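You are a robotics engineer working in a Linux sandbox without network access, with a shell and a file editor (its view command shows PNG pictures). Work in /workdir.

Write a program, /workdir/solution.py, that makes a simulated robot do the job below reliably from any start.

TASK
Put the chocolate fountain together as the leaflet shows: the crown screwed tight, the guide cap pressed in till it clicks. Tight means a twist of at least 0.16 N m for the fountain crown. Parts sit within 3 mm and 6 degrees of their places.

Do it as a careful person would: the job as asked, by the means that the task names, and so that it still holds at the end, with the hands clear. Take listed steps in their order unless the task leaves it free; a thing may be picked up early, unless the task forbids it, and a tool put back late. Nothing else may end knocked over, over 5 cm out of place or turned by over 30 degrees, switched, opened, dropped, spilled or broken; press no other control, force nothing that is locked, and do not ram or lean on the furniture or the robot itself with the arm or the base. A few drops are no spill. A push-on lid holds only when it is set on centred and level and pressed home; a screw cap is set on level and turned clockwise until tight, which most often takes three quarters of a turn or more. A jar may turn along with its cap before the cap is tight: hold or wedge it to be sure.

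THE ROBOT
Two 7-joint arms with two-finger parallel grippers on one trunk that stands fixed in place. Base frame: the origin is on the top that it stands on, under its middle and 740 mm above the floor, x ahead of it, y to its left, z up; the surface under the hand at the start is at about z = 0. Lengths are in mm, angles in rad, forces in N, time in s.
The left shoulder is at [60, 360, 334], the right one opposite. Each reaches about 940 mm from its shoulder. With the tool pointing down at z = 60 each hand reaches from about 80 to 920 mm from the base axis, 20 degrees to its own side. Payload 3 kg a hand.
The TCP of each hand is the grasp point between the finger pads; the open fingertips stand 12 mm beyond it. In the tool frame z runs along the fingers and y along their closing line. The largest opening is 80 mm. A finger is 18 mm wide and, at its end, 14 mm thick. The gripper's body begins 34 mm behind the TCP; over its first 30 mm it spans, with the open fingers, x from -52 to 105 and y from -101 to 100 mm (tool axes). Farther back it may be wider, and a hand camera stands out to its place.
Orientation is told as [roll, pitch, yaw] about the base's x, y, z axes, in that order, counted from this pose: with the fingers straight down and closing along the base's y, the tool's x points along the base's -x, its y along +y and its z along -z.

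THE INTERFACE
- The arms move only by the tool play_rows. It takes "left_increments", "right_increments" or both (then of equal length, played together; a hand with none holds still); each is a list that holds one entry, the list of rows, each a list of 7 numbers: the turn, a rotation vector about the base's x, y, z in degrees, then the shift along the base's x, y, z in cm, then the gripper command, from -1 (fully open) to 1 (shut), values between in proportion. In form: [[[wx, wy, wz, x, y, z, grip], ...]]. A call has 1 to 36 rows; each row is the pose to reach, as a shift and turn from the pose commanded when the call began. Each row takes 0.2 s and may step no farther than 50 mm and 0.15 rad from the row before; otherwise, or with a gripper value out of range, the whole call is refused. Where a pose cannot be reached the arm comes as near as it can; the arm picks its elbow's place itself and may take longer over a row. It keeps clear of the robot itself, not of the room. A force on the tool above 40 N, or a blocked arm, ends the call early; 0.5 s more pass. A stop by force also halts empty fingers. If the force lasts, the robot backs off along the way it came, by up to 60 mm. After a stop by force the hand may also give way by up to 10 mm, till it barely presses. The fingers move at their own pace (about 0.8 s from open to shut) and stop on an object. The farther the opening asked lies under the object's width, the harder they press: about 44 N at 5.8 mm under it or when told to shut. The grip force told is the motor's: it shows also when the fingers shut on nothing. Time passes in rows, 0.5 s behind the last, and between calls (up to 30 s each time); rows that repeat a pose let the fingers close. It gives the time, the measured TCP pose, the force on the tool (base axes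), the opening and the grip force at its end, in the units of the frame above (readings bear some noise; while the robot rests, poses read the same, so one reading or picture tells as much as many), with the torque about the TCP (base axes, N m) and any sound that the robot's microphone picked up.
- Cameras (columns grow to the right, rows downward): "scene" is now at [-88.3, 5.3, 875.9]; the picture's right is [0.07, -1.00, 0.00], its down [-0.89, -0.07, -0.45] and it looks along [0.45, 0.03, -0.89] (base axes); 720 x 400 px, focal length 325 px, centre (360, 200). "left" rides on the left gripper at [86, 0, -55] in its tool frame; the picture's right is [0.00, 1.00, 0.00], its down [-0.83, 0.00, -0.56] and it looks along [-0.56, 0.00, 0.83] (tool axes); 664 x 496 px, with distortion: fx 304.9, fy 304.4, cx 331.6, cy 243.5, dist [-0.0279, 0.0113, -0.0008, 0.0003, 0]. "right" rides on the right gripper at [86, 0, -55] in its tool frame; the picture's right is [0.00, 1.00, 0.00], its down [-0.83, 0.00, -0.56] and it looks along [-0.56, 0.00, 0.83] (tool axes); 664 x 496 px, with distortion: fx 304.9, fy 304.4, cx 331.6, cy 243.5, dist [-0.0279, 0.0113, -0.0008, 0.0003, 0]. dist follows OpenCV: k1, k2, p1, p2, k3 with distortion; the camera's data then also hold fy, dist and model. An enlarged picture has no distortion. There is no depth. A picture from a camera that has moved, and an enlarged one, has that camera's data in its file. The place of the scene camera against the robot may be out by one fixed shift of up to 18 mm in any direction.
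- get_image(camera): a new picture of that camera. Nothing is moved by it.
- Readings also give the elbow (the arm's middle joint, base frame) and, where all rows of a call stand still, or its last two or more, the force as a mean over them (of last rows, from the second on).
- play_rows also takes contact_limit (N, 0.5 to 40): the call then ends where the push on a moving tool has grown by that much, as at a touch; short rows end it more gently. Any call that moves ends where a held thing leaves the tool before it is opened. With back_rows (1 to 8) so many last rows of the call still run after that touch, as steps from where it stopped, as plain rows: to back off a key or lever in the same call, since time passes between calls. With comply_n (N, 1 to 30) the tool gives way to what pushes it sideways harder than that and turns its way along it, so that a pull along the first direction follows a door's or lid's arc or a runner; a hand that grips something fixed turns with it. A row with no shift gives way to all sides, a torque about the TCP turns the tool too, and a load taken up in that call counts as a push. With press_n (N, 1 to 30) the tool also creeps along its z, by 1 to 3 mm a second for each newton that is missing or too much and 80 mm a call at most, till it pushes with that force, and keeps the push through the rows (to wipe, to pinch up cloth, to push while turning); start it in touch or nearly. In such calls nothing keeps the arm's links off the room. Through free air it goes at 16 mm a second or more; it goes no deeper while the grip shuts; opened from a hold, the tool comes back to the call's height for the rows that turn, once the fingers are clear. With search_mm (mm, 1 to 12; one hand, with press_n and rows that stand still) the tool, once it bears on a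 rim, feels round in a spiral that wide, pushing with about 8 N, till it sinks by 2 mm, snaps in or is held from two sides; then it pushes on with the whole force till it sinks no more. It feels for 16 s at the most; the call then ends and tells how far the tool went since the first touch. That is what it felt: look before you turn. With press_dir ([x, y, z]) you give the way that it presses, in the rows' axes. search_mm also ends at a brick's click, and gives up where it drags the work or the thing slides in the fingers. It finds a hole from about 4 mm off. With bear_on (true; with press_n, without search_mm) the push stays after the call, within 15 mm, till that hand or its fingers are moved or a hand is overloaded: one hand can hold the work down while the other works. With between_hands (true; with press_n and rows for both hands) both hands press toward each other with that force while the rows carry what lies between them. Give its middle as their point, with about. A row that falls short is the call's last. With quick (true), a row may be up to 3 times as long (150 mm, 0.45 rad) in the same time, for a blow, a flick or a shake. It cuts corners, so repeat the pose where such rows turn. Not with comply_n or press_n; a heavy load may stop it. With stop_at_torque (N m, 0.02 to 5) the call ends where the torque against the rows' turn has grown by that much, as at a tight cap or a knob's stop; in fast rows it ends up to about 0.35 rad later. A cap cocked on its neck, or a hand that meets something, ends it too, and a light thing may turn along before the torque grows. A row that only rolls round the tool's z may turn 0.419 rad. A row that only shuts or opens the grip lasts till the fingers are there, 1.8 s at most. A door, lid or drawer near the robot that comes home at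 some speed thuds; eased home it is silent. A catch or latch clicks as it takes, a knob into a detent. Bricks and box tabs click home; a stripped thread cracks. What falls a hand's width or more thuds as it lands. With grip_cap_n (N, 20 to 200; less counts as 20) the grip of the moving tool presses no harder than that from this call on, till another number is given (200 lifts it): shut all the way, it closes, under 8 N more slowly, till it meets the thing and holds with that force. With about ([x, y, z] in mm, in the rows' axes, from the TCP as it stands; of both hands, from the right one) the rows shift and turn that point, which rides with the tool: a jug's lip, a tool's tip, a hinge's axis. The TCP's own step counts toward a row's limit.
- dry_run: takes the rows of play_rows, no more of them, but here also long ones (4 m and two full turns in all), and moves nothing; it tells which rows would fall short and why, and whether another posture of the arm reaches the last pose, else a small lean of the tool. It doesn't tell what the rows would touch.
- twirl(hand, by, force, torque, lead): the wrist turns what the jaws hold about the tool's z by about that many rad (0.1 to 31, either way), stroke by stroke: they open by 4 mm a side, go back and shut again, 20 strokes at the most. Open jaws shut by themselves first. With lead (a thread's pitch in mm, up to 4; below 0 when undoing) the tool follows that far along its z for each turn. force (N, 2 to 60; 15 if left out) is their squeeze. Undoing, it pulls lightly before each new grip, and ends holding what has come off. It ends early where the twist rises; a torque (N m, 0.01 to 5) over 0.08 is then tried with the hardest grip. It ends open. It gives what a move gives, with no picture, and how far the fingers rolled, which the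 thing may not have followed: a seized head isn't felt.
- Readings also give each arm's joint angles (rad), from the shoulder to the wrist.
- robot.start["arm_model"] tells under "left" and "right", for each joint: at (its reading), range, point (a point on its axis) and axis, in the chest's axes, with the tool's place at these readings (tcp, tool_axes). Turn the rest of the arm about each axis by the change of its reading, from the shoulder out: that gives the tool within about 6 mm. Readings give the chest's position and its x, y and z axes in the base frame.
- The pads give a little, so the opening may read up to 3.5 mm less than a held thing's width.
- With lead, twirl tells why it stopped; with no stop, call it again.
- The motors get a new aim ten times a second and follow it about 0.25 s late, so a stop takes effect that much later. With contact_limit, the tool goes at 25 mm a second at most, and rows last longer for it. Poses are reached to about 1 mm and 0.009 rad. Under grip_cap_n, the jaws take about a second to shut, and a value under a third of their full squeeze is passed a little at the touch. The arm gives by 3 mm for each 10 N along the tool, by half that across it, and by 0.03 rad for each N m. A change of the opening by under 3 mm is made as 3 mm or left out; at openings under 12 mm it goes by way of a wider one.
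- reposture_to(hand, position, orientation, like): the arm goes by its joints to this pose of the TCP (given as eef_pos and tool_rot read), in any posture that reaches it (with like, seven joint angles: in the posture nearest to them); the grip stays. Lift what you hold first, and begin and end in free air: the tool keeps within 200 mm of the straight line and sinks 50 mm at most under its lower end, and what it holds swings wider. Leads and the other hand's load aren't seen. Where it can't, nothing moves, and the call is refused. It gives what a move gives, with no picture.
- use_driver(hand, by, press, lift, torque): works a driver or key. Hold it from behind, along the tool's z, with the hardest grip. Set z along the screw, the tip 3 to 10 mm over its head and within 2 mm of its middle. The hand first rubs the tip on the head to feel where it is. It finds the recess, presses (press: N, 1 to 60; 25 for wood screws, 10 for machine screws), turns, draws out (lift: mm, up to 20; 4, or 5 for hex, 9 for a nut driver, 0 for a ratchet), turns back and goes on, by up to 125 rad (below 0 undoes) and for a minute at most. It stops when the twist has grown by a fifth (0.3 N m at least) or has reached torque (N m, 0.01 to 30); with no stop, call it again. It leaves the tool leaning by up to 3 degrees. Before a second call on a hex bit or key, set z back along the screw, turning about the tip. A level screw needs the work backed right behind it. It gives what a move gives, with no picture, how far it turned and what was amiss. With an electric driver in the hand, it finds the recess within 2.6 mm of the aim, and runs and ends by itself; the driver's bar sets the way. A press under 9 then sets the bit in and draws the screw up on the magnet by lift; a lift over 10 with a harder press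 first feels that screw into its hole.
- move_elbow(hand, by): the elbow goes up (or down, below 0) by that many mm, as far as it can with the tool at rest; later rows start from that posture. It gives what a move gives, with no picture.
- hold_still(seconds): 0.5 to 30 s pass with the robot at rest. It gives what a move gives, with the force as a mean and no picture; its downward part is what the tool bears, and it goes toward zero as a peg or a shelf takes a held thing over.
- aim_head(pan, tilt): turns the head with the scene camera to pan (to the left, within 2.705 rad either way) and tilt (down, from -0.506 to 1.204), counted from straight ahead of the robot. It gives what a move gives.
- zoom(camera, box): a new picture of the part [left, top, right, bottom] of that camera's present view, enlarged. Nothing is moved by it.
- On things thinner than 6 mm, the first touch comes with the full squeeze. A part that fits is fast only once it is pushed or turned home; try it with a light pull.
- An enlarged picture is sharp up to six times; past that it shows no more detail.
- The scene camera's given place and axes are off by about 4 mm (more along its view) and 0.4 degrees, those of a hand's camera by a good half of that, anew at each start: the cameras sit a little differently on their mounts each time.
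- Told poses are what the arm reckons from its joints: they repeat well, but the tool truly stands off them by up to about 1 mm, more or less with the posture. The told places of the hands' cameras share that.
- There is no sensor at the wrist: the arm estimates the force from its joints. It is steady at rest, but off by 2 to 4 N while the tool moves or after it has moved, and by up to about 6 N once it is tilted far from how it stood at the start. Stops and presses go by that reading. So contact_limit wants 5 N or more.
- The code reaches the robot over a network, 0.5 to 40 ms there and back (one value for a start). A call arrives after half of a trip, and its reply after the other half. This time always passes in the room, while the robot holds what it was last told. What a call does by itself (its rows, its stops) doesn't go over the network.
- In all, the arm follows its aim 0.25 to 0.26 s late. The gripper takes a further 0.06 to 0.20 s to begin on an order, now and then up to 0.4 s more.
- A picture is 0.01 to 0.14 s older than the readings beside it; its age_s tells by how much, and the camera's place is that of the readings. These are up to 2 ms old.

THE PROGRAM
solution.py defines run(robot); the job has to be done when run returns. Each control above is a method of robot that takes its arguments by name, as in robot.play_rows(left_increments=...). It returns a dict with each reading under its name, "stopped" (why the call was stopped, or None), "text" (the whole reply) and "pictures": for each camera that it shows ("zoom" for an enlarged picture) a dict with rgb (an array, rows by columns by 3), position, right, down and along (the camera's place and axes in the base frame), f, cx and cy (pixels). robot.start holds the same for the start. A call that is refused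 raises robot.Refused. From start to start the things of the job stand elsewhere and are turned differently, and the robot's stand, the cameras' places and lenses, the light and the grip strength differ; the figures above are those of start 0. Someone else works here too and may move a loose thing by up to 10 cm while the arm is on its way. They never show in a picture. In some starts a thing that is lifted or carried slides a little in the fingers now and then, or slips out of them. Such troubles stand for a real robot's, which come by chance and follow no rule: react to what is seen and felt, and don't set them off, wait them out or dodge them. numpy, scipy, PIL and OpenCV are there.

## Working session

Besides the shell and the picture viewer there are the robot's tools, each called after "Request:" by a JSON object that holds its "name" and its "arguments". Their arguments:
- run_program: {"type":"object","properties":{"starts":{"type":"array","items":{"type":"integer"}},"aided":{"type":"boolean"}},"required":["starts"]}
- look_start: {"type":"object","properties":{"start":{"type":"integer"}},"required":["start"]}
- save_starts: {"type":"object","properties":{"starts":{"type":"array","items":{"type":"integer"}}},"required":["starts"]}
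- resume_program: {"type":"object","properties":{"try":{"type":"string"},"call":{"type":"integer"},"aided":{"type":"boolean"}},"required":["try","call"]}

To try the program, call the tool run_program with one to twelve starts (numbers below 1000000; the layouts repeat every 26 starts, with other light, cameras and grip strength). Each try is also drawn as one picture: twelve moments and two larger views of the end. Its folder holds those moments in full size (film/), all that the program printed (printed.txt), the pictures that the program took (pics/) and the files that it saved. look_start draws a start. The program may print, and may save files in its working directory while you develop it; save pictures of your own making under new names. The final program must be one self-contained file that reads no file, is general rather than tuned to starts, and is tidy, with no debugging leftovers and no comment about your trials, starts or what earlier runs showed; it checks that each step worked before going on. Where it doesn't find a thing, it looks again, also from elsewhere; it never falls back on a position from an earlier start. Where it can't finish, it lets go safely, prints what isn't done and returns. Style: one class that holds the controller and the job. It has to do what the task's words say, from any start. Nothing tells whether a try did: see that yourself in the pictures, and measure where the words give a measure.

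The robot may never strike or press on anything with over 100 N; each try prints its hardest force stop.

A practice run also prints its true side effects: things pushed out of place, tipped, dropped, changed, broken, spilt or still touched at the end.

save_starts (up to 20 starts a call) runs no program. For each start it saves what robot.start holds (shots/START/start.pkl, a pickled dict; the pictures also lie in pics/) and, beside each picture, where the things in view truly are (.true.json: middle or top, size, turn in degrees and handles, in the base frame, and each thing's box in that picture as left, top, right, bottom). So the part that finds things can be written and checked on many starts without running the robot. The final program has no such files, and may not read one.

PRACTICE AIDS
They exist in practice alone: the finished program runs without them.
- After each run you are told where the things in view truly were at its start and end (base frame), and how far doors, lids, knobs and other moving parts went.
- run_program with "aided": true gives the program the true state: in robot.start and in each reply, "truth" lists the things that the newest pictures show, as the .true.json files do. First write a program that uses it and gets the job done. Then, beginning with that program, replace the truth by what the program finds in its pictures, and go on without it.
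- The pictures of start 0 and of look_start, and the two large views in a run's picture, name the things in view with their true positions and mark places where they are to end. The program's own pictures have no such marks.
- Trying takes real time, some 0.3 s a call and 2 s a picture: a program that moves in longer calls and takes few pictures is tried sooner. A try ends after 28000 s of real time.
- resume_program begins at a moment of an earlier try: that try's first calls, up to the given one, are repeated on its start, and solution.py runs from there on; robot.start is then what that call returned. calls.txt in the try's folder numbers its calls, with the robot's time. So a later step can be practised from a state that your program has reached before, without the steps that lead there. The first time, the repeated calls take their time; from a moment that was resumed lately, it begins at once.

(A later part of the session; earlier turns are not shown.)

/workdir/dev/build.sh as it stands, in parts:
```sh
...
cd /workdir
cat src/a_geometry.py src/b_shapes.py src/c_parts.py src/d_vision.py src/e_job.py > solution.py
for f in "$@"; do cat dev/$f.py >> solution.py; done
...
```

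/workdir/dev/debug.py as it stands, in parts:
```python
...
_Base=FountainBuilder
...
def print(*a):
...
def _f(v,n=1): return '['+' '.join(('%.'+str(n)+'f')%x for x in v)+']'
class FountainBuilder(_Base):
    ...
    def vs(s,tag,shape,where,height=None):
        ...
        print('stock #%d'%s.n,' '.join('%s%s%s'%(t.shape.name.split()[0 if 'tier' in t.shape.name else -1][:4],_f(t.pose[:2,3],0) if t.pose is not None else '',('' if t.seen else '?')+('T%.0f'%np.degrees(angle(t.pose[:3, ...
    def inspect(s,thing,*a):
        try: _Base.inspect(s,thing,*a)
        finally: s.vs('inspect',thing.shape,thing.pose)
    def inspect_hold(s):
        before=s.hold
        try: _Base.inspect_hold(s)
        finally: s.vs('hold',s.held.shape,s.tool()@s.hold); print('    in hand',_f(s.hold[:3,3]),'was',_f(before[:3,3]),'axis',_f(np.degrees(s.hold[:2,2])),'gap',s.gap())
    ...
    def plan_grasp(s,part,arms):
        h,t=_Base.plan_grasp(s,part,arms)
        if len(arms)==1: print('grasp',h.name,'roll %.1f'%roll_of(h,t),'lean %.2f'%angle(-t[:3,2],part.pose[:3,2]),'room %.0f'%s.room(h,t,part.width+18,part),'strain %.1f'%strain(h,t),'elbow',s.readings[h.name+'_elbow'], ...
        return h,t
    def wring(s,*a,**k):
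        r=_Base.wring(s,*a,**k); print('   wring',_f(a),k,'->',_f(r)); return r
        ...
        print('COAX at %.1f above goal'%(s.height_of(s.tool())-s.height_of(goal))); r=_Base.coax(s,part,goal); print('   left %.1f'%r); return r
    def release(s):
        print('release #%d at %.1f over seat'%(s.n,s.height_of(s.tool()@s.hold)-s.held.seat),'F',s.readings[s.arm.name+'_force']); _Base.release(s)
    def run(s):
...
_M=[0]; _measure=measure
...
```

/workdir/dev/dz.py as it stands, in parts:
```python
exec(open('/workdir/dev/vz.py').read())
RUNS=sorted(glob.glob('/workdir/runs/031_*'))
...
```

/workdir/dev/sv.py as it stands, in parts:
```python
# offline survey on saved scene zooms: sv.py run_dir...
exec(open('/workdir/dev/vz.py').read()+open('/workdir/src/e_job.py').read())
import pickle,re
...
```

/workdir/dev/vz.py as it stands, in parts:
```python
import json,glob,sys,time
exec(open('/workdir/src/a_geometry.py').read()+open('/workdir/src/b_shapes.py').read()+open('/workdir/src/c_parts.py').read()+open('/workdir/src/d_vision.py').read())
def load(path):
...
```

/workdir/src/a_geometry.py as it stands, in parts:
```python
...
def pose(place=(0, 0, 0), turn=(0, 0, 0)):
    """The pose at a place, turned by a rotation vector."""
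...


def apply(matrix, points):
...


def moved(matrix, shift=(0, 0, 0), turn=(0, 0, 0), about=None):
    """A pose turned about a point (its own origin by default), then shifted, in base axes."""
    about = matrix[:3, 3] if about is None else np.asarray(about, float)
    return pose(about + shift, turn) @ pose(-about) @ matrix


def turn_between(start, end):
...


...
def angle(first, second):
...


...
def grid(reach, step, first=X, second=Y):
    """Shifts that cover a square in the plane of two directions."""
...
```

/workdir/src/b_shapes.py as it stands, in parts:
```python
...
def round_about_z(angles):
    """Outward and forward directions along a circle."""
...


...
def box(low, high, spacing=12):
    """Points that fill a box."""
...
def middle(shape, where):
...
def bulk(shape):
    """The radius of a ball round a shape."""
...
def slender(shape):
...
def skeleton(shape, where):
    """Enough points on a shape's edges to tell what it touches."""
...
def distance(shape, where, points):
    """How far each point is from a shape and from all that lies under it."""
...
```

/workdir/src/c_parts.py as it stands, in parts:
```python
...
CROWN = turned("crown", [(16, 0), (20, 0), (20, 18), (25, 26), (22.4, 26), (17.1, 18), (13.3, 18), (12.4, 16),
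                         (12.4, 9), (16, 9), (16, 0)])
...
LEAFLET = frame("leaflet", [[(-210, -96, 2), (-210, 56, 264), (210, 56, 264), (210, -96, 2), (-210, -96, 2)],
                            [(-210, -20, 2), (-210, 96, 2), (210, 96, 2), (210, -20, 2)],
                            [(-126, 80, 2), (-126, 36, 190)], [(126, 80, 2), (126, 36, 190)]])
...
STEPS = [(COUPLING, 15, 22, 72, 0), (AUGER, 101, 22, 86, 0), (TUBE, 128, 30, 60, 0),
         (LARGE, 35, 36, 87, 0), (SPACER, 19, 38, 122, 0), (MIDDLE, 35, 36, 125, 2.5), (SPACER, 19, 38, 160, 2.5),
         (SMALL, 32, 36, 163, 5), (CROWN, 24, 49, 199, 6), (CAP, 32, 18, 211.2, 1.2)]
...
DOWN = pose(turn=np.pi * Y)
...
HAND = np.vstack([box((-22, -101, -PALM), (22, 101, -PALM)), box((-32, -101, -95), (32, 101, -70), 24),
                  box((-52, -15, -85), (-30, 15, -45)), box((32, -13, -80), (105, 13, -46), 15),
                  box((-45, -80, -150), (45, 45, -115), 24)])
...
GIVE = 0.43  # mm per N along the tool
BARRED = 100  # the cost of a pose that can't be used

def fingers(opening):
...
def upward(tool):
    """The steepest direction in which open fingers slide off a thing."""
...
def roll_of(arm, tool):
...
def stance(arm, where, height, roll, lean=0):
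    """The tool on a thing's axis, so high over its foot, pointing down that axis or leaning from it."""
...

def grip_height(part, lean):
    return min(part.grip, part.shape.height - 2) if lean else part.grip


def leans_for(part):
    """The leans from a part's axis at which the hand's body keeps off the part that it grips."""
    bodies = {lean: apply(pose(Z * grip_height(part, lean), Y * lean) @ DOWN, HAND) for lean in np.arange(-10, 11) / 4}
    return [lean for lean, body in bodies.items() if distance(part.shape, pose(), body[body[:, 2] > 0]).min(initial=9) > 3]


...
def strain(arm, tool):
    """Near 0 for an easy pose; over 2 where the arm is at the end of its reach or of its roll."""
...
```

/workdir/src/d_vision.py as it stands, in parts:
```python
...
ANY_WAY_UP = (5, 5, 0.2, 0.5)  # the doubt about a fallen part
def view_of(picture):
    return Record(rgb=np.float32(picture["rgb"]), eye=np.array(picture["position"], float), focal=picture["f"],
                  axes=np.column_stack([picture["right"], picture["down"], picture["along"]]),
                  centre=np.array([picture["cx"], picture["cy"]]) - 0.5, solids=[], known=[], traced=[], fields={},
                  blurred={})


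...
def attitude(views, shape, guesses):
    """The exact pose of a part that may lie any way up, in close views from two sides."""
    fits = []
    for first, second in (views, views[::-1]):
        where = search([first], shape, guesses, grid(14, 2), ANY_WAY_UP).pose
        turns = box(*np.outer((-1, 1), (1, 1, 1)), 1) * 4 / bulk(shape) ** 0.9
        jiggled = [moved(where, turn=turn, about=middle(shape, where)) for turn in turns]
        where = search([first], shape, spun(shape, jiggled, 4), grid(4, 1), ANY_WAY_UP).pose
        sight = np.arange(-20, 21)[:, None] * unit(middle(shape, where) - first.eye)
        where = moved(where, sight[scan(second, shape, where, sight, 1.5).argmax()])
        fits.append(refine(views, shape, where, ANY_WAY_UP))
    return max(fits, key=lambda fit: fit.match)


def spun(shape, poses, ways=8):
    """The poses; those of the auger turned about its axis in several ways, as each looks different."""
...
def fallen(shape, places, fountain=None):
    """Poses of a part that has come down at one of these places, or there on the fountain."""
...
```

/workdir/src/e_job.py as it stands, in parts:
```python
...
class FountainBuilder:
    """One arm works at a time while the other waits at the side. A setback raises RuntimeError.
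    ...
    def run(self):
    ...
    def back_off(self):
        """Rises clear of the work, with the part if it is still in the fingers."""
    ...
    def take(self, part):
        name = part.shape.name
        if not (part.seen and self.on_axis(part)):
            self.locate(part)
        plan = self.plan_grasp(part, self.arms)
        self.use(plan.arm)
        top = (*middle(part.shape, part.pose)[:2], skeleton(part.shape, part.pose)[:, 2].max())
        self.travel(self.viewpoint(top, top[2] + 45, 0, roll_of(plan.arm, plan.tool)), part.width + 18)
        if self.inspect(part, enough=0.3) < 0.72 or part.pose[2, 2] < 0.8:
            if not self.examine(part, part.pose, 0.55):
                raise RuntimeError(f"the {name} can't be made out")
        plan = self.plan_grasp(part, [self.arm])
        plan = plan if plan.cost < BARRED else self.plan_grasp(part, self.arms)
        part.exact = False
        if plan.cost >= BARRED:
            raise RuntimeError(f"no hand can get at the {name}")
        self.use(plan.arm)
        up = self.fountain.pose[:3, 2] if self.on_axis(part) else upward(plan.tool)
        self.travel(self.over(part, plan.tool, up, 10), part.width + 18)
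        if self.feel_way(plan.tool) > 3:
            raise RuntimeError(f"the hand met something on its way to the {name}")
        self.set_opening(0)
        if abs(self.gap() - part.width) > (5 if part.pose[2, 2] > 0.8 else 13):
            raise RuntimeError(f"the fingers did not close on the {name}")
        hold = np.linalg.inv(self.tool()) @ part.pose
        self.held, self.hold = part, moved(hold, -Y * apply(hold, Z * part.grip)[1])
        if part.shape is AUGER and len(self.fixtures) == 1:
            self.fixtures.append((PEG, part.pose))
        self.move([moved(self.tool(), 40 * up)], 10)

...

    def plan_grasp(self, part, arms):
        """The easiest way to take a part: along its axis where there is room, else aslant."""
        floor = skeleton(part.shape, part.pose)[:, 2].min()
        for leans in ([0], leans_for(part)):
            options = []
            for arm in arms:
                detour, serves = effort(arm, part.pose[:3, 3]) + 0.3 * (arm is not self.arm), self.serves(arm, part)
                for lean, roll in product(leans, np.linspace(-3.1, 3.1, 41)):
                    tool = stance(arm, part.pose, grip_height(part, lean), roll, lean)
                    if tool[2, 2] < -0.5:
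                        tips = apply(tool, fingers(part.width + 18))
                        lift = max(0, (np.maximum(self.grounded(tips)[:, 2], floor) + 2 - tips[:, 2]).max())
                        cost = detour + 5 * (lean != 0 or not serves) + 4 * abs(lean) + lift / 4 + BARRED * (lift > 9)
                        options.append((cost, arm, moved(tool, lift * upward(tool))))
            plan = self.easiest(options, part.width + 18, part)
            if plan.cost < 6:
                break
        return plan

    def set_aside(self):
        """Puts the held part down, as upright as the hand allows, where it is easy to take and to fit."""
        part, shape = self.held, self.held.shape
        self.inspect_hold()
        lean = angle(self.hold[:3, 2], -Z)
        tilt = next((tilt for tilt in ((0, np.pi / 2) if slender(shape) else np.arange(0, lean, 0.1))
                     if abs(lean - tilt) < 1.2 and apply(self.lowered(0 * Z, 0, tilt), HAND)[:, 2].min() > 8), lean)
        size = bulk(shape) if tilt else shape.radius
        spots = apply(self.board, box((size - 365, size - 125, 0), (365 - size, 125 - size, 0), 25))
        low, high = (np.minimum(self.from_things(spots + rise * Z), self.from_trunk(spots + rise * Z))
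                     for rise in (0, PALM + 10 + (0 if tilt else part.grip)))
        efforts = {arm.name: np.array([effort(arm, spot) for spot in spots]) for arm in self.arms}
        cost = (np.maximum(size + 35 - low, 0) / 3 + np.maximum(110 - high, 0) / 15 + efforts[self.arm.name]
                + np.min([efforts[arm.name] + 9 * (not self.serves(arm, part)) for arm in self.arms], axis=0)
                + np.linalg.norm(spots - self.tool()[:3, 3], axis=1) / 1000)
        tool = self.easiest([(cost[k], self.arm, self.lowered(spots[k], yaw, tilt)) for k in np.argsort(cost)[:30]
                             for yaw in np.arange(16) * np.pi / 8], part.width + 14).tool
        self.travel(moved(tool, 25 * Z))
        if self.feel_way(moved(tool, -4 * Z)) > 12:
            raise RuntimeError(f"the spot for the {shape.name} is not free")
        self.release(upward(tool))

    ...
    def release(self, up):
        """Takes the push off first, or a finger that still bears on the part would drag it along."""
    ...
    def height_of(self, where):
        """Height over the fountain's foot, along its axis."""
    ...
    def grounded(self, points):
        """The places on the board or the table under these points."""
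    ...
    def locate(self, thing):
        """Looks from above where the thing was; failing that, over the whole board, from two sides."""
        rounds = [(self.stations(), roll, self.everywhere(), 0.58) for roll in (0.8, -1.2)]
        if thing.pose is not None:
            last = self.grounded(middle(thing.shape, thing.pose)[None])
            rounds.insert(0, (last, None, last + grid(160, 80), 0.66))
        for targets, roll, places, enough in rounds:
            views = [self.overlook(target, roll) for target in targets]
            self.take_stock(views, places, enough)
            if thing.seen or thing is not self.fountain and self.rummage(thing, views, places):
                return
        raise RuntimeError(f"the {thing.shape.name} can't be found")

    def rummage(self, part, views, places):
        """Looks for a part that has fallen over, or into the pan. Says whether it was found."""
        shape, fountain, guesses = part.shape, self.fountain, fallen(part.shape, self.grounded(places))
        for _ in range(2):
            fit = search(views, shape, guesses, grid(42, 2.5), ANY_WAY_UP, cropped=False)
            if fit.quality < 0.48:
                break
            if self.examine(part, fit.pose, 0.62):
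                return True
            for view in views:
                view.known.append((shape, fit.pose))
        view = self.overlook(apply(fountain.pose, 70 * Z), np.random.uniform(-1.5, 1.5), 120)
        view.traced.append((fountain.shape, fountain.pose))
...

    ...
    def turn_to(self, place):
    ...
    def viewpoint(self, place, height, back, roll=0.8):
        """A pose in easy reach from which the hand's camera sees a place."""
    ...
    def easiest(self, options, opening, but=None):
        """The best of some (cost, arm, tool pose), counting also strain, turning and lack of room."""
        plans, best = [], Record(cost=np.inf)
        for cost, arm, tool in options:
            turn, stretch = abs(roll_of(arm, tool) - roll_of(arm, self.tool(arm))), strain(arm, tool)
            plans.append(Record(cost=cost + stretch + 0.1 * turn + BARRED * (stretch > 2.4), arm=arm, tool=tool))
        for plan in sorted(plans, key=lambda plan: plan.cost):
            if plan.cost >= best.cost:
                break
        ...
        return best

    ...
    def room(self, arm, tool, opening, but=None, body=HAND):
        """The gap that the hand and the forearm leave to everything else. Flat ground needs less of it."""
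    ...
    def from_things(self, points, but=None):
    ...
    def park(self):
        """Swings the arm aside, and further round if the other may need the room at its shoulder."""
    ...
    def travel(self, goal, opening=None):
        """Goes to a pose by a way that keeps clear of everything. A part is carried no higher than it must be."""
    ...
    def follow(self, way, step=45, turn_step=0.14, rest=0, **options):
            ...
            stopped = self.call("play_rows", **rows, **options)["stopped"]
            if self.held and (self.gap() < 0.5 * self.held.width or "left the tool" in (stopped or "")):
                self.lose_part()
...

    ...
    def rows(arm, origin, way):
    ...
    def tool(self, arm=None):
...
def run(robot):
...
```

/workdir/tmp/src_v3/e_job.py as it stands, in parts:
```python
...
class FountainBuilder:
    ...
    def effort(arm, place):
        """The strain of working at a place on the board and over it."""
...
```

```bash
cd /workdir; cat > dev/sub.py <<'E'
def sub(name, old, new, count=1):
    path={'a':'src/a_geometry.py','b':'src/b_shapes.py','c':'src/c_parts.py','d':'src/d_vision.py','e':'src/e_job.py'}.get(name,name)
    path='/workdir/'+path
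    s=open(path).read(); assert s.count(old)>=1,(path,old); open(path,'w').write(s.replace(old,new,count))
E
python3 - <<'E'
exec(open('/workdir/dev/sub.py').read())
sub('c','''    return [lean for lean, body in bodies.items() if distance(part.shape, pose(), body[body[:, 2] > 0]).min(initial=9) > 3]
''','''    return [lean for lean, body in bodies.items() if all(distance(part.shape, pose(), body[body[:, 2] > 0]) > 3)]
''')
sub('d','''        turns = box(*np.outer((-1, 1), (1, 1, 1)), 1) * 4 / bulk(shape) ** 0.9
        jiggled = [moved(where, turn=turn, about=middle(shape, where)) for turn in turns]
        where = search([first], shape, spun(shape, jiggled, 4), grid(4, 1), ANY_WAY_UP).pose
''','''        for size in (0.06,) if slender(shape) else (0.3, 0.12):
            turns = size * grid(1, 1, *where[:3, :2].T)
            jiggled = [moved(where, turn=turn, about=middle(shape, where)) for turn in turns]
            where = search([first], shape, spun(shape, jiggled), grid(5, 1), ANY_WAY_UP).pose
''')
sub('e','self.rummage(thing, views, places):','self.rummage(thing, views, places, roll):')
sub('e','def rummage(self, part, views, places):','def rummage(self, part, views, places, roll):')
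sub('e','np.random.uniform(-1.5, 1.5), 120','roll, 120')
sub('dev/debug.py','''    def inspect(s,thing,*a):
        try: _Base.inspect(s,thing,*a)
''','''    def examine(s,part,guess,enough):
        r=_Base.examine(s,part,guess,enough); s.vs('!! examine %s at %s ->'%(r,_f(middle(part.shape,guess),0)),part.shape,_A[-1]); return r
    def set_aside(s):
        print('!! set aside #%d'%s.n,s.held.shape.name,'lean %.2f'%angle(s.hold[:3,2],-Z)); _Base.set_aside(s)
    def reaches(s,arm,tool):
        r=_Base.reaches(s,arm,tool); s.n+=1; print('   reaches',arm.name,_f(tool[:3,3],0),_f(tool[:3,2],2),'roll %.1f'%roll_of(arm,tool),r); return r
    def inspect(s,thing,*a,**k):
        try: return _Base.inspect(s,thing,*a,**k)
''')
sub('dev/debug.py','try: _Base.inspect_hold(s)','try: return _Base.inspect_hold(s)')
sub('dev/debug.py','''        h,t=_Base.plan_grasp(s,part,arms)
        if len(arms)==1: print('grasp',h.name,''','''        p=_Base.plan_grasp(s,part,arms); h,t=p.arm,p.tool
        if len(arms)==1: print('grasp',h.name,'cost %.1f'%p.cost,'tool tilt %.2f'%angle(t[:3,2],-Z),''')
sub('dev/debug.py','        return h,t\n','        return p\n')
sub('dev/debug.py','''    def release(s):
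        print('release #%d at %.1f over seat'%(s.n,s.height_of(s.tool()@s.hold)-s.held.seat),'F',s.readings[s.arm.name+'_force']); _Base.release(s)''','''    def release(s,up):
        print('release #%d at %.1f over seat'%(s.n,s.height_of(s.tool()@s.hold)-s.held.seat),'tilt %.2f'%angle((s.tool()@s.hold)[:3,2],Z),'F',s.readings[s.arm.name+'_force']); _Base.release(s,up)''')
open('/workdir/dev/debug.py','a').write('''_A=[None]; _attitude=attitude
def attitude(*a):
    r=_attitude(*a); _M.append(r.match); _A.append(r.pose); return r
_search=search
def search(views,shape,guesses,shifts,doubt,cropped=True):
    r=_search(views,shape,guesses,shifts,doubt,cropped)
    if doubt is ANY_WAY_UP and not cropped: print('   rummage',shape.name,len(guesses),'q %.2f'%r.quality,_f(middle(shape,r.pose),0),'tilt %.0f'%np.degrees(angle(r.pose[:3,2],Z)))
    return r
''')
sub('dev/vz.py','known=[],','known=[],traced=[],')
E
cat > dev/mock.py <<'E'
# kinematic stand-in: checks row limits, reach, clearance, sim time on all layouts.  usage: mock.py [fall] layouts
import pickle,sys,json,glob,time
exec(''.join(open(f'/workdir/src/{n}.py').read() for n in ('a_geometry','b_shapes','c_parts','d_vision','e_job')))
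FALL='fall' in sys.argv
def truth(s):
    T={}
    for f in glob.glob(f'/workdir/shots/{s%26}/pics/*.true.json'):
        for t in json.load(open(f))['things']: T[(t['name'],tuple(t['centre']))]=t
    return list(T.values())
class Fake:
    class Refused(Exception): pass
    def __init__(s,n): s.start=pickle.load(open(f'/workdir/shots/{n}/start.pkl','rb')); s.t=0; s.worst=(99,''); s.strain=(0,''); s.calls=0; s.dry=0; s.chk=0
    def dry_run(s,**k):
        s.dry+=1; assert len(list(k.values())[0][0])<=36; return {'text':'every row is in reach'}
    def play_rows(s,contact_limit=None,press_n=None,stop_at_torque=None,**k):
        c0=time.process_time()
        b=s.b; (key,(rows,)),=k.items(); h=b.arm.name; assert key.startswith(h) and len(rows)<=36; rows=rows[:1] if stop_at_torque else rows
        T0=last=b.tool(); s.calls+=1; s.t+=0.5+0.2*len(rows)
        for r in rows:
            T=moved(T0,np.array(r[3:6])*10,np.radians(r[:3])); w=turn_between(last,T); d=np.linalg.norm((T-last)[:3,3])
            assert d<=50 and (np.linalg.norm(w)<=0.15 or (d<1e-6 and np.linalg.norm(w)<0.419)),(d,w)
            st=strain(b.arm,T); s.strain=max(s.strain,(round(st,1),b.parts[0].shape.name if b.parts else '',h,tuple(T[:3,3].round())))
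            if b.fountain.pose is not None and b.parts and np.linalg.norm((T-b.fountain.pose)[:2,3])>35:
                body=np.vstack([HAND,skeleton(b.held.shape,b.hold)]) if b.held and skeleton(b.held.shape,T@b.hold)[:,2].min()>25 and not contact_limit and d>12 else HAND
                s.worst=min(s.worst,(round(b.room(b.arm,T,b.gap(),b.parts[0],body)),b.parts[0].shape.name,h,tuple(T[:3,3].round())))
            last=T
        if press_n and len(rows)==5 and not getattr(b,'spinning',0): last=moved(last,-3*b.fountain.pose[:3,2])
        if press_n and len(rows)>10 and b.parts[0].shape is CROWN: last=moved(last,-min(1.56,max(0,b.height_of(last)-237))*b.fountain.pose[:3,2])
        gap=(1-rows[-1][6])*40
        if gap==0 and b.parts: gap=b.parts[0].width
        R=Rotation.from_matrix(last[:3,:3]@DOWN[:3,:3].T).as_euler('xyz'); s.chk+=time.process_time()-c0
        return {'stopped':None,'text':'heard: snap',h+'_eef_pos':last[:3,3],h+'_tool_rot':R,h+'_finger_gap':gap,h+'_force':[0,0,0]}
class Mock(FountainBuilder):
    def survey(s):
        for s.arm in s.arms: s.park()
        T=truth(s.n); B=[t for t in T if 'board' in t['name']][0]; s.board=pose((*B['centre'][:2],12),Z*np.radians(B['yaw']))
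        L=[t for t in T if 'leaflet' in t['name']]
        s.fixtures=[(LEAFLET,pose((*L[0]['centre'][:2],0),Z*np.radians(L[0]['yaw'])) if L else s.board@pose((0,280,-12)))]
        for th in [s.fountain]+s.parts:
            t=[t for t in T if th.shape.name in t['name'] and t['size'][0]<200][0]; T.remove(t)
            u=apply(np.linalg.inv(s.board),t['centre']); out=s.board[:3,:3]@(X*np.sign(u[0]) if abs(u[0])-390>abs(u[1])-150 else Y*np.sign(u[1]))
            P=pose(t['centre'],np.cross(Z,out)*np.radians(t['tilt']))@pose(-Z*th.shape.height/2,Z*np.radians(t['yaw']))
            if t['tilt']<2: P[2,3]=12
            th.pose,th.seen=P,True
    def install(s,part):
        if FALL and not hasattr(part,'fell'):
            part.fell=True; sh=part.shape; inpan=rng.random()<0.3 and len(s.parts)>5
            for _ in range(200):
                p=s.fountain.pose[:3,3]+round_about_z(rng.uniform(0,7,1))[0][0]*(rng.uniform(30,45) if inpan else rng.uniform(90,250))
                if inpan or s.from_things(p[None],part)[0]>bulk(sh)+3 and s.grounded(p[None])[0,2]>0: break
            G=fallen(sh,s.grounded(p[None]),s.fountain if inpan else None); want={'drive coupling':(80,),'spacer':(90,),'crown':(80,180),'guide cap':(105,180)}.get(sh.name,(92,) if slender(sh) else (105,135) if not inpan else (30,))
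            G=[g for g in G if min(abs(np.degrees(angle(g[:3,2],Z))-w) for w in want)<1]
            part.pose=G[rng.integers(len(G))]; s.log.append('\n   %s%s T%.0f:'%(sh.name,' PAN'*inpan,np.degrees(angle(part.pose[:3,2],Z))))
        try: FountainBuilder.install(s,part)
        except RuntimeError as e:
            if not FALL: raise
            s.log.append('FAILED '+str(e)); s.held=None; s.back_off()
    def look(s,*a,**k): s.pics+=1
    def take_stock(s,*a): pass
    def inspect(s,t,*a,**k): s.pics+=1; t.exact=True; return 1
    def examine(s,t,g,e):
        s.turn_to(g[:3,3]); p=middle(t.shape,g)
        for roll in (0.9,-0.9): s.travel(s.viewpoint(p,p[2]+bulk(t.shape)+70,0,roll),80)
        return True
    def inspect_hold(s): s.pics+=1; return True
    def inspect_top(s): s.pics+=1; return True
    def calibrate(s):
        FountainBuilder.calibrate(s); s.arm.lens_error=np.zeros(3)
    def close_ups(s,part,where,slack): s.pics+=1; s.ret=where if part.shape is not CROWN or s.cr else moved(where,6*Z); s.cr|=part.shape is CROWN; return s
    def take(s,part):
        FountainBuilder.take(s,part); s.log.append(s.arm.name[0].upper()+('%.0f'%(10*angle(s.hold[:3,2],-Z)) if angle(s.hold[:3,2],-Z)>0.1 else '')+('!%.0f'%r if (r:=s.room(s.arm,moved(s.tool(),-40*Z),part.width+18))<14 else ''))
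    def set_aside(s):
        FountainBuilder.set_aside(s); p=s.parts[0]; tilt=angle(p.pose[:3,2],Z); s.log.append('>'+str(p.pose[:2,3].round().astype(int))+('t%.1f'%tilt if tilt>0.05 else ''))
        if tilt<0.8: p.pose=pose((*p.pose[:2,3],12))
        else:
            G=fallen(p.shape,s.grounded(middle(p.shape,p.pose)[None])); G=[g for g in G if 1.3<angle(g[:3,2],Z)<1.9]; p.pose=min(G,key=lambda g:angle(g[:3,2],p.pose[:3,2]))
def measure(b,*a): return Record(pose=b.ret,match=1)
for n in [int(a) for a in sys.argv[1:] if a.isdigit()]:
    rng=np.random.default_rng(n); c0=time.process_time()
    f=Fake(n); b=Mock(f); f.b=b; b.n=n; b.pics=0; b.log=[]; b.cr=False; b.width=0
    import io,contextlib; o=io.StringIO()
    with contextlib.redirect_stdout(o): b.run()
    print(n,'t%.0f cpu%.0f dry%d'%(f.t,time.process_time()-c0-f.chk,f.dry),' '.join(b.log),'| room',*f.worst[:3],[int(x) for x in f.worst[3]],'| strain',*f.strain[:3],[int(x) for x in f.strain[3]],'' if 'together' in o.getvalue() and 'again' not in o.getvalue() else o.getvalue()[:300],flush=True)
E
export OMP_NUM_THREADS=1; (python3 dev/mock.py 0 1 2 3 4 5 6 7 8 9 10 11 12 > tmp/m1.txt 2>&1 &  python3 dev/mock.py 13 14 15 16 17 18 19 20 21 22 23 24 25 > tmp/m2.txt 2>&1; wait); cat tmp/m1.txt tmp/m2.txt
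```

```text
0 t331 cpu3 dry2 R R R R R R R R R R | room 13 middle tier right [392, -38, 275] | strain 1.3 crown right [441, -29, 263] 
1 t361 cpu3 dry0 R R R L R R R R R L | room 13 middle tier right [488, -50, 275] | strain 1.5 riser tube right [386, -368, 149] 
2 t391 cpu5 dry4 R R L L R L R5 >[ 493 -327] R R L L | room 13 middle tier left [408, 8, 275] | strain 1.3 crown left [448, -23, 263] 
3 t366 cpu4 dry5 R5 >[ 601 -320]t0.1 R R R R R R R R R L | room 13 middle tier right [440, -23, 275] | strain 1.3 crown right [475, -59, 263] 
4 t357 cpu3 dry0 R R R L R R L L L L | room 13 middle tier right [453, -2, 275] | strain 1.3 crown left [495, -30, 263] 
5 t358 cpu3 dry0 R R R L L L R!13 L L L | room 13 middle tier left [539, -47, 275] | strain 1.3 crown left [501, -14, 263] 
6 t398 cpu8 dry19 R5 >[ 624 -189]t0.1 R L!7 L L R5!7 >[ 546 -227] R R R L L L | room 7 auger left [441, -228, 113] | strain 1.3 crown left [504, -29, 263] 
7 t359 cpu3 dry0 R R R L R R R L L L | room 13 middle tier right [457, 2, 275] | strain 1.3 crown left [499, -25, 263] 
8 t354 cpu3 dry0 R R R L R R R R L L | room 13 middle tier right [437, -15, 275] | strain 1.3 crown left [474, -49, 263] 
9 t373 cpu3 dry2 R R R L R L R L L L | room 13 middle tier left [480, -21, 275] | strain 1.3 crown left [437, -47, 263] 
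10 t358 cpu3 dry0 R R R L R R R R R L | room 13 middle tier right [503, -7, 275] | strain 1.5 riser tube right [378, -429, 156] 
11 t349 cpu3 dry0 R R R R R R R L L L | room 13 middle tier right [404, -61, 275] | strain 1.3 spacer right [391, -384, 117] 
12 t393 cpu6 dry3 R5 >[ 614 -306]t0.1 R R R L R L R R L L | room 13 middle tier left [546, 23, 275] | strain 1.5 spacer right [379, -390, 71] 
13 t357 cpu4 dry0 R R R L R R R R L L | room 13 middle tier right [440, -72, 275] | strain 1.3 crown left [466, -115, 263] 
14 t390 cpu7 dry18 L7 >[ 375 -218] L L L!10 L L L L5!10 >[576 261] L L L L | room 3 riser tube left [74, -170, 177] | strain 1.3 crown left [400, -18, 263] 
15 t407 cpu4 dry2 R R R L >[425 281] R R R R R R L >[505 225] R | room 13 middle tier right [655, -217, 272] | strain 1.3 riser tube right [389, -368, 159] 
16 t355 cpu3 dry0 R R R L L L R L L L | room 13 middle tier left [527, 74, 275] | strain 1.3 crown left [493, 38, 263] 
17 t392 cpu6 dry9 R5 >[ 610 -177]t0.1 R R R R R3 >[ 532 -215] R L R R L L | room 13 middle tier left [525, 19, 275] | strain 1.6 riser tube right [384, -342, 140] 
18 t367 cpu4 dry0 L L R L R!7 R R R R L | room 7 spacer right [480, -219, 31] | strain 1.3 crown right [457, -81, 263] 
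19 t376 cpu4 dry0 R R R >[ 585 -154] L L R R R R L!13 L | room 13 crown left [575, 256, 36] | strain 2.1 spacer right [363, -356, 71] 
20 t376 cpu6 dry17 R7 >[ 619 -115] R R R L R R R L L L | room 13 middle tier right [453, -2, 275] | strain 1.3 crown left [495, -30, 263] 
21 t331 cpu3 dry0 R R R R R R R R R R | room 12 spacer right [521, -273, 92] | strain 2.2 spacer right [521, -273, 112] 
22 t362 cpu4 dry0 R R R L L L R L!12 L L | room 12 small tier left [480, 25, 44] | strain 1.3 crown left [440, -112, 263] 
23 t360 cpu4 dry2 R R R L R R R R L L | room 13 middle tier right [483, -70, 275] | strain 1.3 crown left [441, -97, 263] 
24 t326 cpu3 dry0 R R R R R R R R R R | room 13 middle tier right [435, -43, 275] | strain 1.5 riser tube right [382, -408, 156] 
25 t356 cpu3 dry0 R R R R R L R R L L | room 13 middle tier left [534, -53, 275] | strain 1.3 crown left [495, -84, 263] 
```

```bash
cd /workdir; export OMP_NUM_THREADS=1; (python3 dev/mock.py fall 0 1 4 > tmp/m1.txt 2>&1 &  python3 dev/mock.py fall 14 15 22 > tmp/m2.txt 2>&1; wait); cat tmp/m1.txt tmp/m2.txt | cut -c1-200
```

```text
0 t615 cpu14 dry60 
   drive coupling T80: FAILED no hand can get at the drive coupling 
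   auger T92: L12 >[ 550 -132]t1.6 R10 >[ 530 -234] R 
   riser tube T92: R7 >[ 621 -124] R 
   large tier T105: R10 >[ 639 -128]t0.3 R 
   spacer T90: L12!14 >[645 -67]t0.4 L 
   middle tier T105: R12 >[ 638 -137]t0.2 R 
   spacer T90: R8!12 >[238  41]t0.3 R 
   small tier T135: FAILED no hand can get at the small tier 
   crown T80: R12 >[399 164]t0.3 R 
   guide cap T105: FAILED no hand can get at the guide cap | room 3 spacer right [315, 73, 39] | strain 1.7 spacer left [629, -58, 71] 
1 t864 cpu19 dry66 
   drive coupling T80: L22!12 >[623 -70]t1.5 R15 >[ 620 -168]t0.7 R 
   auger T92: R17 >[ 536 -198]t1.6 R15 >[ 535 -198]t1.6 R15 >[ 535 -198]t1.6 R15 >[ 535 -198]t1.6 R15 >[ 535 -198]t1.6 R15 >[ 535 -198]t1.6 FAILED the auger does not get onto its seat 
   riser tube T92: R20!6 >[ 521 -236]t1.6 R15 >[ 510 -221]t1.6 R12 >[ 518 -209]t1.6 R12 >[ 516 -207]t1.6 R12 >[ 516 -208]t1.6 R12 >[ 516 -208]t1.6 FAILED the riser tube does not get onto its seat 
   large tier T105: R12 >[ 439 -315]t0.1 R 
   spacer PAN T90: R8!5 >[ 490 -259]t0.3 R 
   middle tier T105: R13 >[ 501 -323]t0.2 R 
   spacer T90: FAILED no hand can get at the spacer 
   small tier T105: R10 >[ 582 -246]t0.4 R 
   crown T80: R10 >[ 604 -178]t0.4 R 
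   guide cap T105: R20 >[ 614 -199]t1.0 R10 >[ 608 -233]t0.1 R | room 6 riser tube right [553, -110, 37] | strain 3.5 drive coupling left [631, -69, 139] 
Traceback (most recent call last):
  File "/workdir/dev/mock.py", line 82, in <module>
    with contextlib.redirect_stdout(o): b.run()
                                        ~~~~~^^
  File "<string>", line 616, in run
  File "<string>", line 628, in persist
  File "/workdir/dev/mock.py", line 54, in install
    try: FountainBuilder.install(s,part)
         ~~~~~~~~~~~~~~~~~~~~~~~^^^^^^^^
  File "<string>", line 661, in install
  File "/workdir/dev/mock.py", line 71, in take
    FountainBuilder.take(s,part); s.log.append(s.arm.name[0].upper()+('%.0f'%(10*angle(s.hold[:3,2],-Z)) if angle(s.hold[:3,2],-Z)>0.1 else '')+('!%.0f'%r if (r:=s.room(s.arm,moved(s.tool(),-40*Z),par
    ~~~~~~~~~~~~~~~~~~~~^^^^^^^^
  File "<string>", line 678, in take
AttributeError: 'types.SimpleNamespace' object has no attribute 'arm'
Traceback (most recent call last):
  File "/workdir/dev/mock.py", line 82, in <module>
    with contextlib.redirect_stdout(o): b.run()
                                        ~~~~~^^
  File "<string>", line 616, in run
  File "<string>", line 628, in persist
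  File "/workdir/dev/mock.py", line 54, in install
    try: FountainBuilder.install(s,part)
         ~~~~~~~~~~~~~~~~~~~~~~~^^^^^^^^
  File "<string>", line 661, in install
  File "/workdir/dev/mock.py", line 71, in take
    FountainBuilder.take(s,part); s.log.append(s.arm.name[0].upper()+('%.0f'%(10*angle(s.hold[:3,2],-Z)) if angle(s.hold[:3,2],-Z)>0.1 else '')+('!%.0f'%r if (r:=s.room(s.arm,moved(s.tool(),-40*Z),par
    ~~~~~~~~~~~~~~~~~~~~^^^^^^^^
  File "<string>", line 678, in take
AttributeError: 'types.SimpleNamespace' object has no attribute 'arm'
```

```bash
cd /workdir; python3 - <<'E'
exec(open('/workdir/dev/sub.py').read())
s=open('/workdir/src/e_job.py').read()
a=s.index("    def plan_grasp("); b=s.index("    def set_aside(")
s=s[:a]+'''    def plan_grasp(self, part, arms):
        """The easiest way to take a part: along its axis, else aslant, else anyhow so as to get it into the open."""
        shape, plans = part.shape, []
        aslant = [(lean, 4 * abs(lean) + 5 * (abs(lean) > STEEPEST)) for lean in leans_for(part) if lean]
        ways = [(part.pose, part.grip, 18, [(0, 0)]), (part.pose, min(part.grip, shape.height - 2), 18, aslant)]
        if bulk(shape) < 30 and not stands(part):
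            ways.append((pose(middle(shape, part.pose)), 0, 28, [(lean, 20) for lean in (-0.5, -0.25, 0, 0.25, 0.5)]))
        floor = skeleton(shape, part.pose)[:, 2].min()
        for where, height, spare, leans in ways:
            options = []
            for arm in arms:
                detour, serves = effort(arm, part.pose[:3, 3]) + 0.3 * (arm is not self.arm), self.serves(arm, part)
                for (lean, cost), roll in product(leans, np.linspace(-3.1, 3.1, 41)):
                    tool = stance(arm, where, height, roll, lean)
                    if tool[2, 2] < -0.5:
                        tips = apply(tool, fingers(part.width + spare))
                        lift = max(0, (np.maximum(self.grounded(tips)[:, 2], floor) + 2 - tips[:, 2]).max())
                        cost += detour + 5 * (cost > 0 or not serves) + lift / 4 + BARRED * (lift > 9)
                        options.append((cost, arm, moved(tool, lift * upward(tool))))
            plans.append(self.easiest(options, min(80, part.width + spare), part))
            if plans[-1].cost < 6:
                break
        return min(plans, key=lambda plan: plan.cost)

'''+s[b:]
open('/workdir/src/e_job.py','w').write(s)
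sub('e',"roll_of(plan.arm, plan.tool)), part.width + 18)","roll_of(plan.arm, plan.tool)), plan.opening)")
sub('e',"< 0.72 or part.pose[2, 2] < 0.8:","< 0.72 or not stands(part):")
sub('e',"up, 10), part.width + 18)","up, 10), plan.opening)")
sub('e','''        if abs(self.gap() - part.width) > (5 if part.pose[2, 2] > 0.8 else 13):
            raise RuntimeError(f"the fingers did not close on the {name}")
        hold = np.linalg.inv(self.tool()) @ part.pose
        self.held, self.hold = part, moved(hold, -Y * apply(hold, Z * part.grip)[1])
''','''        if self.gap() < EMPTY or stands(part) and abs(self.gap() - part.width) > 5:
            raise RuntimeError(f"the fingers did not close on the {name}")
        self.held, self.hold = part, np.linalg.inv(self.tool()) @ part.pose
        self.hold[1, 3] -= apply(np.linalg.inv(self.tool()), plan.tool[:3, 3])[1]  # the fingers centre it
''')
sub('e',"if abs(lean - tilt) < 1.2 and","if abs(lean - tilt) < STEEPEST and")
sub('e',"(self.gap() < 0.5 * self.held.width or","(self.gap() < EMPTY or")
sub('e','''        plans, best = [], Record(cost=np.inf)
''','''        plans, best = [], Record(cost=np.inf, arm=self.arm, tool=self.tool(), opening=opening)
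''')
sub('e','''            plans.append(Record(cost=cost + stretch + 0.1 * turn + BARRED * (stretch > 2.4), arm=arm, tool=tool))
''','''            cost += stretch + 0.1 * turn + BARRED * (stretch > 2.4)
            plans.append(Record(cost=cost, arm=arm, tool=tool, opening=opening))
''')
sub('c','''def grip_height(part, lean):
    return min(part.grip, part.shape.height - 2) if lean else part.grip


''','''def stands(part):
    return part.pose[2, 2] > 0.8


''')
sub('c','''    bodies = {lean: apply(pose(Z * grip_height(part, lean), Y * lean) @ DOWN, HAND) for lean in np.arange(-10, 11) / 4}
''','''    bodies = {lean: apply(pose(Z * part.grip, Y * lean) @ DOWN, HAND) for lean in np.arange(-10, 11) / 4}
''')
sub('c',"body[body[:, 2] > 0]) > 3)]","body[body[:, 2] > 0]) > 4)]")
sub('c',"BARRED = 100","STEEPEST = 1.35  # the hand's greatest lean from upright\nEMPTY = 6  # shut fingers with less of a gap hold nothing\nBARRED = 100")
sub('dev/mock.py',"else (105,135) if not inpan","else (105,) if not inpan")
sub('dev/mock.py',"s.log.append(s.arm.name[0].upper()+","s.log.append(s.arm.name[0].upper()+'*'*int(abs(s.hold[1,2])>0.1)+")
E
export OMP_NUM_THREADS=1; python3 - <<'E'
exec(open('/workdir/dev/vz.py').read())
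for sh,g,w,_,_ in STEPS: print(sh.name,leans_for(Record(shape=sh,grip=g))[0],leans_for(Record(shape=sh,grip=g))[-1],len(leans_for(Record(shape=sh,grip=g))))
E
(python3 dev/mock.py fall 0 1 4 7 > tmp/m1.txt 2>&1 &  python3 dev/mock.py fall 14 15 22 9 > tmp/m2.txt 2>&1; wait); cat tmp/m1.txt tmp/m2.txt | cut -c1-200
```

```text
drive coupling -2.5 2.5 21
auger -1.75 2.0 16
riser tube -1.75 1.75 15
large tier -1.0 1.25 10
spacer -2.5 2.5 21
middle tier -1.25 1.25 11
spacer -2.5 2.5 21
small tier -1.5 1.5 13
crown -2.0 2.0 17
guide cap -2.5 2.5 21
0 t672 cpu16 dry85 
   drive coupling T80: FAILED no hand can get at the drive coupling 
   auger T92: L12 >[642 -53] L 
   riser tube T92: R7 >[ 621 -124] R 
   large tier T105: L12 >[ 624 -104]t0.1 L 
   spacer T90: L12!14 >[645 -67]t0.4 L 
   middle tier T105: L12!10 >[256  59]t0.2 L 
   spacer T90: R8!12 >[238  41]t0.3 R 
   small tier T105: FAILED no hand can get at the small tier 
   crown T80: R12 >[399 164]t0.3 R 
   guide cap T105: L*20!14 >[240  30]t1.6 R8 >[237  41]t0.2 R | room 3 spacer right [315, 73, 39] | strain 6.6 large tier left [637, -84, 96] 
1 t785 cpu19 dry79 
   drive coupling T80: L22!12 >[623 -70]t1.5 R12 >[ 593 -194]t0.4 R 
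   auger T92: R17 >[ 536 -198]t1.6 R15 >[ 535 -198]t1.6 R15 >[ 535 -198]t1.6 R15 >[ 535 -198]t1.6 R15 >[ 535 -198]t1.6 R15 >[ 535 -198]t1.6 FAILED the auger does not get onto its seat 
   riser tube T92: FAILED no hand can get at the riser tube 
   large tier T105: R10!8 >[ 460 -271]t0.3 R 
   spacer PAN T90: R8!5 >[ 490 -259]t0.3 R 
   middle tier T105: R13 >[ 501 -323]t0.2 R 
   spacer T90: R*19 >[ 602 -192]t1.4 R8 >[ 605 -211]t0.3 R 
   small tier T105: R10 >[ 581 -244]t0.4 R 
   crown T80: R10 >[ 604 -178]t0.4 R 
   guide cap T105: R20 >[ 614 -199]t1.0 R10 >[ 608 -233]t0.1 R | room 8 drive coupling left [547, -29, 118] | strain 3.5 drive coupling left [631, -69, 139] 
4 t693 cpu16 dry62 
   drive coupling T80: L10 >[620  54]t0.5 L 
   auger T92: L12 >[ 528 -214] L 
   riser tube T92: R15 >[ 531 -366]t1.6 R10 >[ 530 -249] R 
   large tier T105: R10 >[ 572 -313] R 
   spacer T90: FAILED no hand can get at the spacer 
   middle tier T105: L10 >[432 168]t0.3 L 
   spacer T90: R12!13 >[430 188]t0.7 R 
   small tier T105: L10 >[ 489 -229]t0.4 L 
   crown T80: L10 >[605 136]t0.4 L 
   guide cap T105: L*18 >[599 137]t1.4 L7 >[587 169]t0.2 L | room 10 drive coupling left [655, 68, 81] | strain 1.3 crown left [495, -30, 263] 
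7 t744 cpu20 dry97 
   drive coupling T80: L*16!10 >[621  92]t1.1 L12 >[623 113]t0.8 L12 >[623 114]t0.8 L12 >[623 114]t0.8 L12 >[623 114]t0.8 L12 >[623 114]t0.8 FAILED the drive coupling does not get onto its seat 
   auger PAN T92: L15!5 >[ 487 -331]t1.6 R13 >[ 444 -259] R 
   riser tube T92: R12 >[ 487 -195] R 
   large tier PAN T30: R 
   spacer T90: R12!6 >[ 453 -228]t0.7 R 
   middle tier T105: R12 >[ 440 -290]t0.2 R 
   spacer T90: FAILED no hand can get at the spacer 
   small tier T105: R12 >[ 589 -232]t0.6 R 
   crown T80: R12 >[ 437 -221]t0.7 R 
   guide cap T105: L*14 >[574 193]t0.9 L10 >[518 221]t0.1 L | room -36 riser tube right [479, -198, 195] | strain 2.5 auger right [414, -269, 244] 
14 t660 cpu16 dry96 
   drive coupling T80: L5 >[ 375 -216]t0.1 L 
   auger T92: L12 >[573 173] L 
   riser tube PAN T92: L8!9 >[250 -40] L 
   large tier T105: FAILED no hand can get at the large tier 
   spacer T90: L*17!10 >[600 256]t1.3 L8 >[609 262]t0.3 L 
   middle tier T105: L12 >[496 172]t0.5 L 
   spacer T90: L*20 >[615 267]t1.4 L8 >[610 261]t0.3 L 
   small tier T105: L13!7 >[595 258]t0.6 L 
   crown T80: L10 >[663 201]t0.4 L 
   guide cap T105: L15 >[590 100]t0.5 L | room 5 small tier left [401, -163, 53] | strain 1.3 crown left [400, -18, 263] 
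15 t701 cpu14 dry76 
   drive coupling T80: R12 >[555 -61]t0.8 R8 >[558 -61]t0.3 R 
   auger T92: L18 >[523  39]t1.6 L12 >[498 -62] R 
   riser tube T92: R7 >[547 -48] R 
   large tier PAN T30: R 
   spacer PAN T90: R8!12 >[ 468 -372]t0.3 R 
   middle tier T105: R10 >[446 -31]t0.3 R 
   spacer T90: R18 >[ 463 -377]t1.2 R12 >[ 465 -374]t0.7 R 
   small tier T105: L12 >[540 -76]t0.6 R 
   crown T80: R12 >[ 450 -368]t0.6 R 
   guide cap T105: L12 >[501 -45]t0.7 R | room 9 spacer right [657, -222, 219] | strain 2.2 crown right [433, -364, 162] 
22 t543 cpu15 dry47 
   drive coupling T80: L*17!5 >[610 -85]t1.2 R7 >[ 618 -384]t0.3 R 
   auger T92: FAILED no hand can get at the auger 
   riser tube T92: R13 >[601 -79] R 
   large tier T105: FAILED no hand can get at the large tier 
   spacer PAN T90: FAILED no hand can get at the spacer 
   middle tier T105: FAILED no hand can get at the middle tier 
   spacer T90: L12 >[418 169]t0.7 L 
   small tier T105: R10 >[410  93]t0.4 R 
   crown T80: R12 >[ 410 -329]t0.7 R 
   guide cap T105: R12 >[479 109]t0.7 R | room 6 drive coupling left [417, -274, 29] | strain 2.8 crown right [379, -324, 200] 
9 t675 cpu15 dry87 
   drive coupling T80: R12!12 >[ 620 -382]t0.4 R 
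   auger T92: R12 >[ 597 -312] R 
   riser tube T92: R10 >[605  -6] R 
   large tier T105: L10 >[ 437 -282]t0.3 L 
   spacer T90: L23 >[572  92]t1.4 L13!12 >[612  49]t0.7 L 
   middle tier T105: R10 >[583 111]t0.3 R 
   spacer T90: FAILED no hand can get at the spacer 
   small tier T105: R13!13 >[ 546 -219]t0.6 R 
   crown T80: L10 >[428 209]t0.4 L 
   guide cap T105: L18 >[510 179]t1.2 L10 >[613 171]t0.4 L | room 9 spacer left [552, 41, 101] | strain 2.8 riser tube right [659, 68, 115] 
```

```bash
cd /workdir; python3 - <<'E'
exec(open('/workdir/dev/sub.py').read())
sub('e','''                + np.linalg.norm(spots - self.tool()[:3, 3], axis=1) / 1000)
''','''                + np.linalg.norm(spots - self.tool()[:3, 3], axis=1) / 1000)
        if lean > 0.7:  # the hand must be able to lean either way there
            cost += np.maximum(abs(np.hypot(*(spots - self.arm.shoulder)[:, :2].T) - 450) - 60, 0) / 20
''')
sub('dev/mock.py',"s.log.append('FAILED '+str(e));","s.log.append('FAILED '+str(e)[:12]+' at %s r%.0f free %.0f'%(middle(part.shape,part.pose).round(),np.linalg.norm((middle(part.shape,part.pose)-s.fountain.pose[:3,3])[:2]),s.from_things(middle(part.shape,part.pose)[None],part)[0])); FAILS.append(pickle.dumps((s.n,[p.pose for p in s.parts],s.fountain.pose)));")
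sub('dev/mock.py',"FALL='fall' in sys.argv","FALL='fall' in sys.argv; FAILS=[]")
E
export OMP_NUM_THREADS=1; (python3 dev/mock.py fall 0 1 4 7 > tmp/m1.txt 2>&1 &  python3 dev/mock.py fall 14 15 22 9 > tmp/m2.txt 2>&1; wait); cat tmp/m1.txt tmp/m2.txt | cut -c1-200 | grep -E "FAILED|room|^[0-9]"
```

```text
0 t678 cpu24 dry86 
   drive coupling T80: FAILED no hand can  at [411.  63.  23.] r97 free 17 
   small tier T105: FAILED no hand can  at [410.  96.  42.] r129 free 49 
   guide cap T105: L*20!14 >[413 167]t1.6 R8 >[ 531 -221]t0.2 R | room 3 spacer right [315, 73, 39] | strain 6.6 large tier left [637, -84, 96] 
1 t780 cpu27 dry91 
   auger T92: L17 >[ 510 -210]t1.6 L15 >[ 510 -210]t1.6 L15 >[ 510 -210]t1.6 L15 >[ 510 -210]t1.6 L15 >[ 510 -210]t1.6 L15 >[ 510 -210]t1.6 FAILED the auger do at [ 467. -259.   24.] r190 free 110 
   riser tube T92: FAILED no hand can  at [ 600. -137.   34.] r172 free 92 
   guide cap T105: R20 >[ 547 -250]t1.0 R10 >[ 538 -256]t0.1 R | room 8 drive coupling left [547, -29, 118] | strain 1.3 crown right [442, -70, 263] 
4 t701 cpu18 dry59 
   spacer T90: FAILED no hand can  at [366.  21.  31.] r139 free 47 
   guide cap T105: L*18 >[437 161]t1.4 L8 >[426 169]t0.2 L | room 10 drive coupling left [655, 68, 81] | strain 2.1 crown left [415, 214, 158] 
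7 t672 cpu21 dry80 
   spacer T90: FAILED no hand can  at [638.  36.  31.] r152 free 72 
   guide cap T105: L*14 >[572 267]t0.9 L10 >[563 271]t0.1 L | room -36 riser tube right [479, -198, 195] | strain 2.0 riser tube right [480, -203, 301] 
14 t668 cpu24 dry102 
   large tier T105: FAILED no hand can  at [ 281. -122.   64.] r157 free 77 
   guide cap T105: L15 >[527 167]t0.5 L | room 5 small tier left [401, -163, 53] | strain 1.3 crown left [400, -18, 263] 
15 t706 cpu20 dry69 
   guide cap T105: L12 >[475 102]t0.7 R | room 9 spacer right [657, -222, 219] | strain 2.2 crown right [433, -364, 162] 
22 t540 cpu19 dry42 
   auger T92: FAILED no hand can  at [596. -55.  24.] r166 free 86 
   large tier T105: FAILED no hand can  at [ 379. -270.   64.] r169 free 89 
   spacer PAN T90: FAILED no hand can  at [ 443. -152.  132.] r40 free 20 
   middle tier T105: FAILED no hand can  at [583. -48.  53.] r157 free 77 
   guide cap T105: R12 >[ 554 -304]t0.7 R | room 6 drive coupling left [417, -274, 29] | strain 1.3 crown right [440, -112, 263] 
9 t675 cpu21 dry70 
   spacer T90: FAILED no hand can  at [362.  47.  31.] r120 free 40 
   guide cap T105: L18 >[510 179]t1.2 L10 >[517 271]t0.4 L | room 9 spacer left [552, 41, 101] | strain 2.8 riser tube right [659, 68, 115] 
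```

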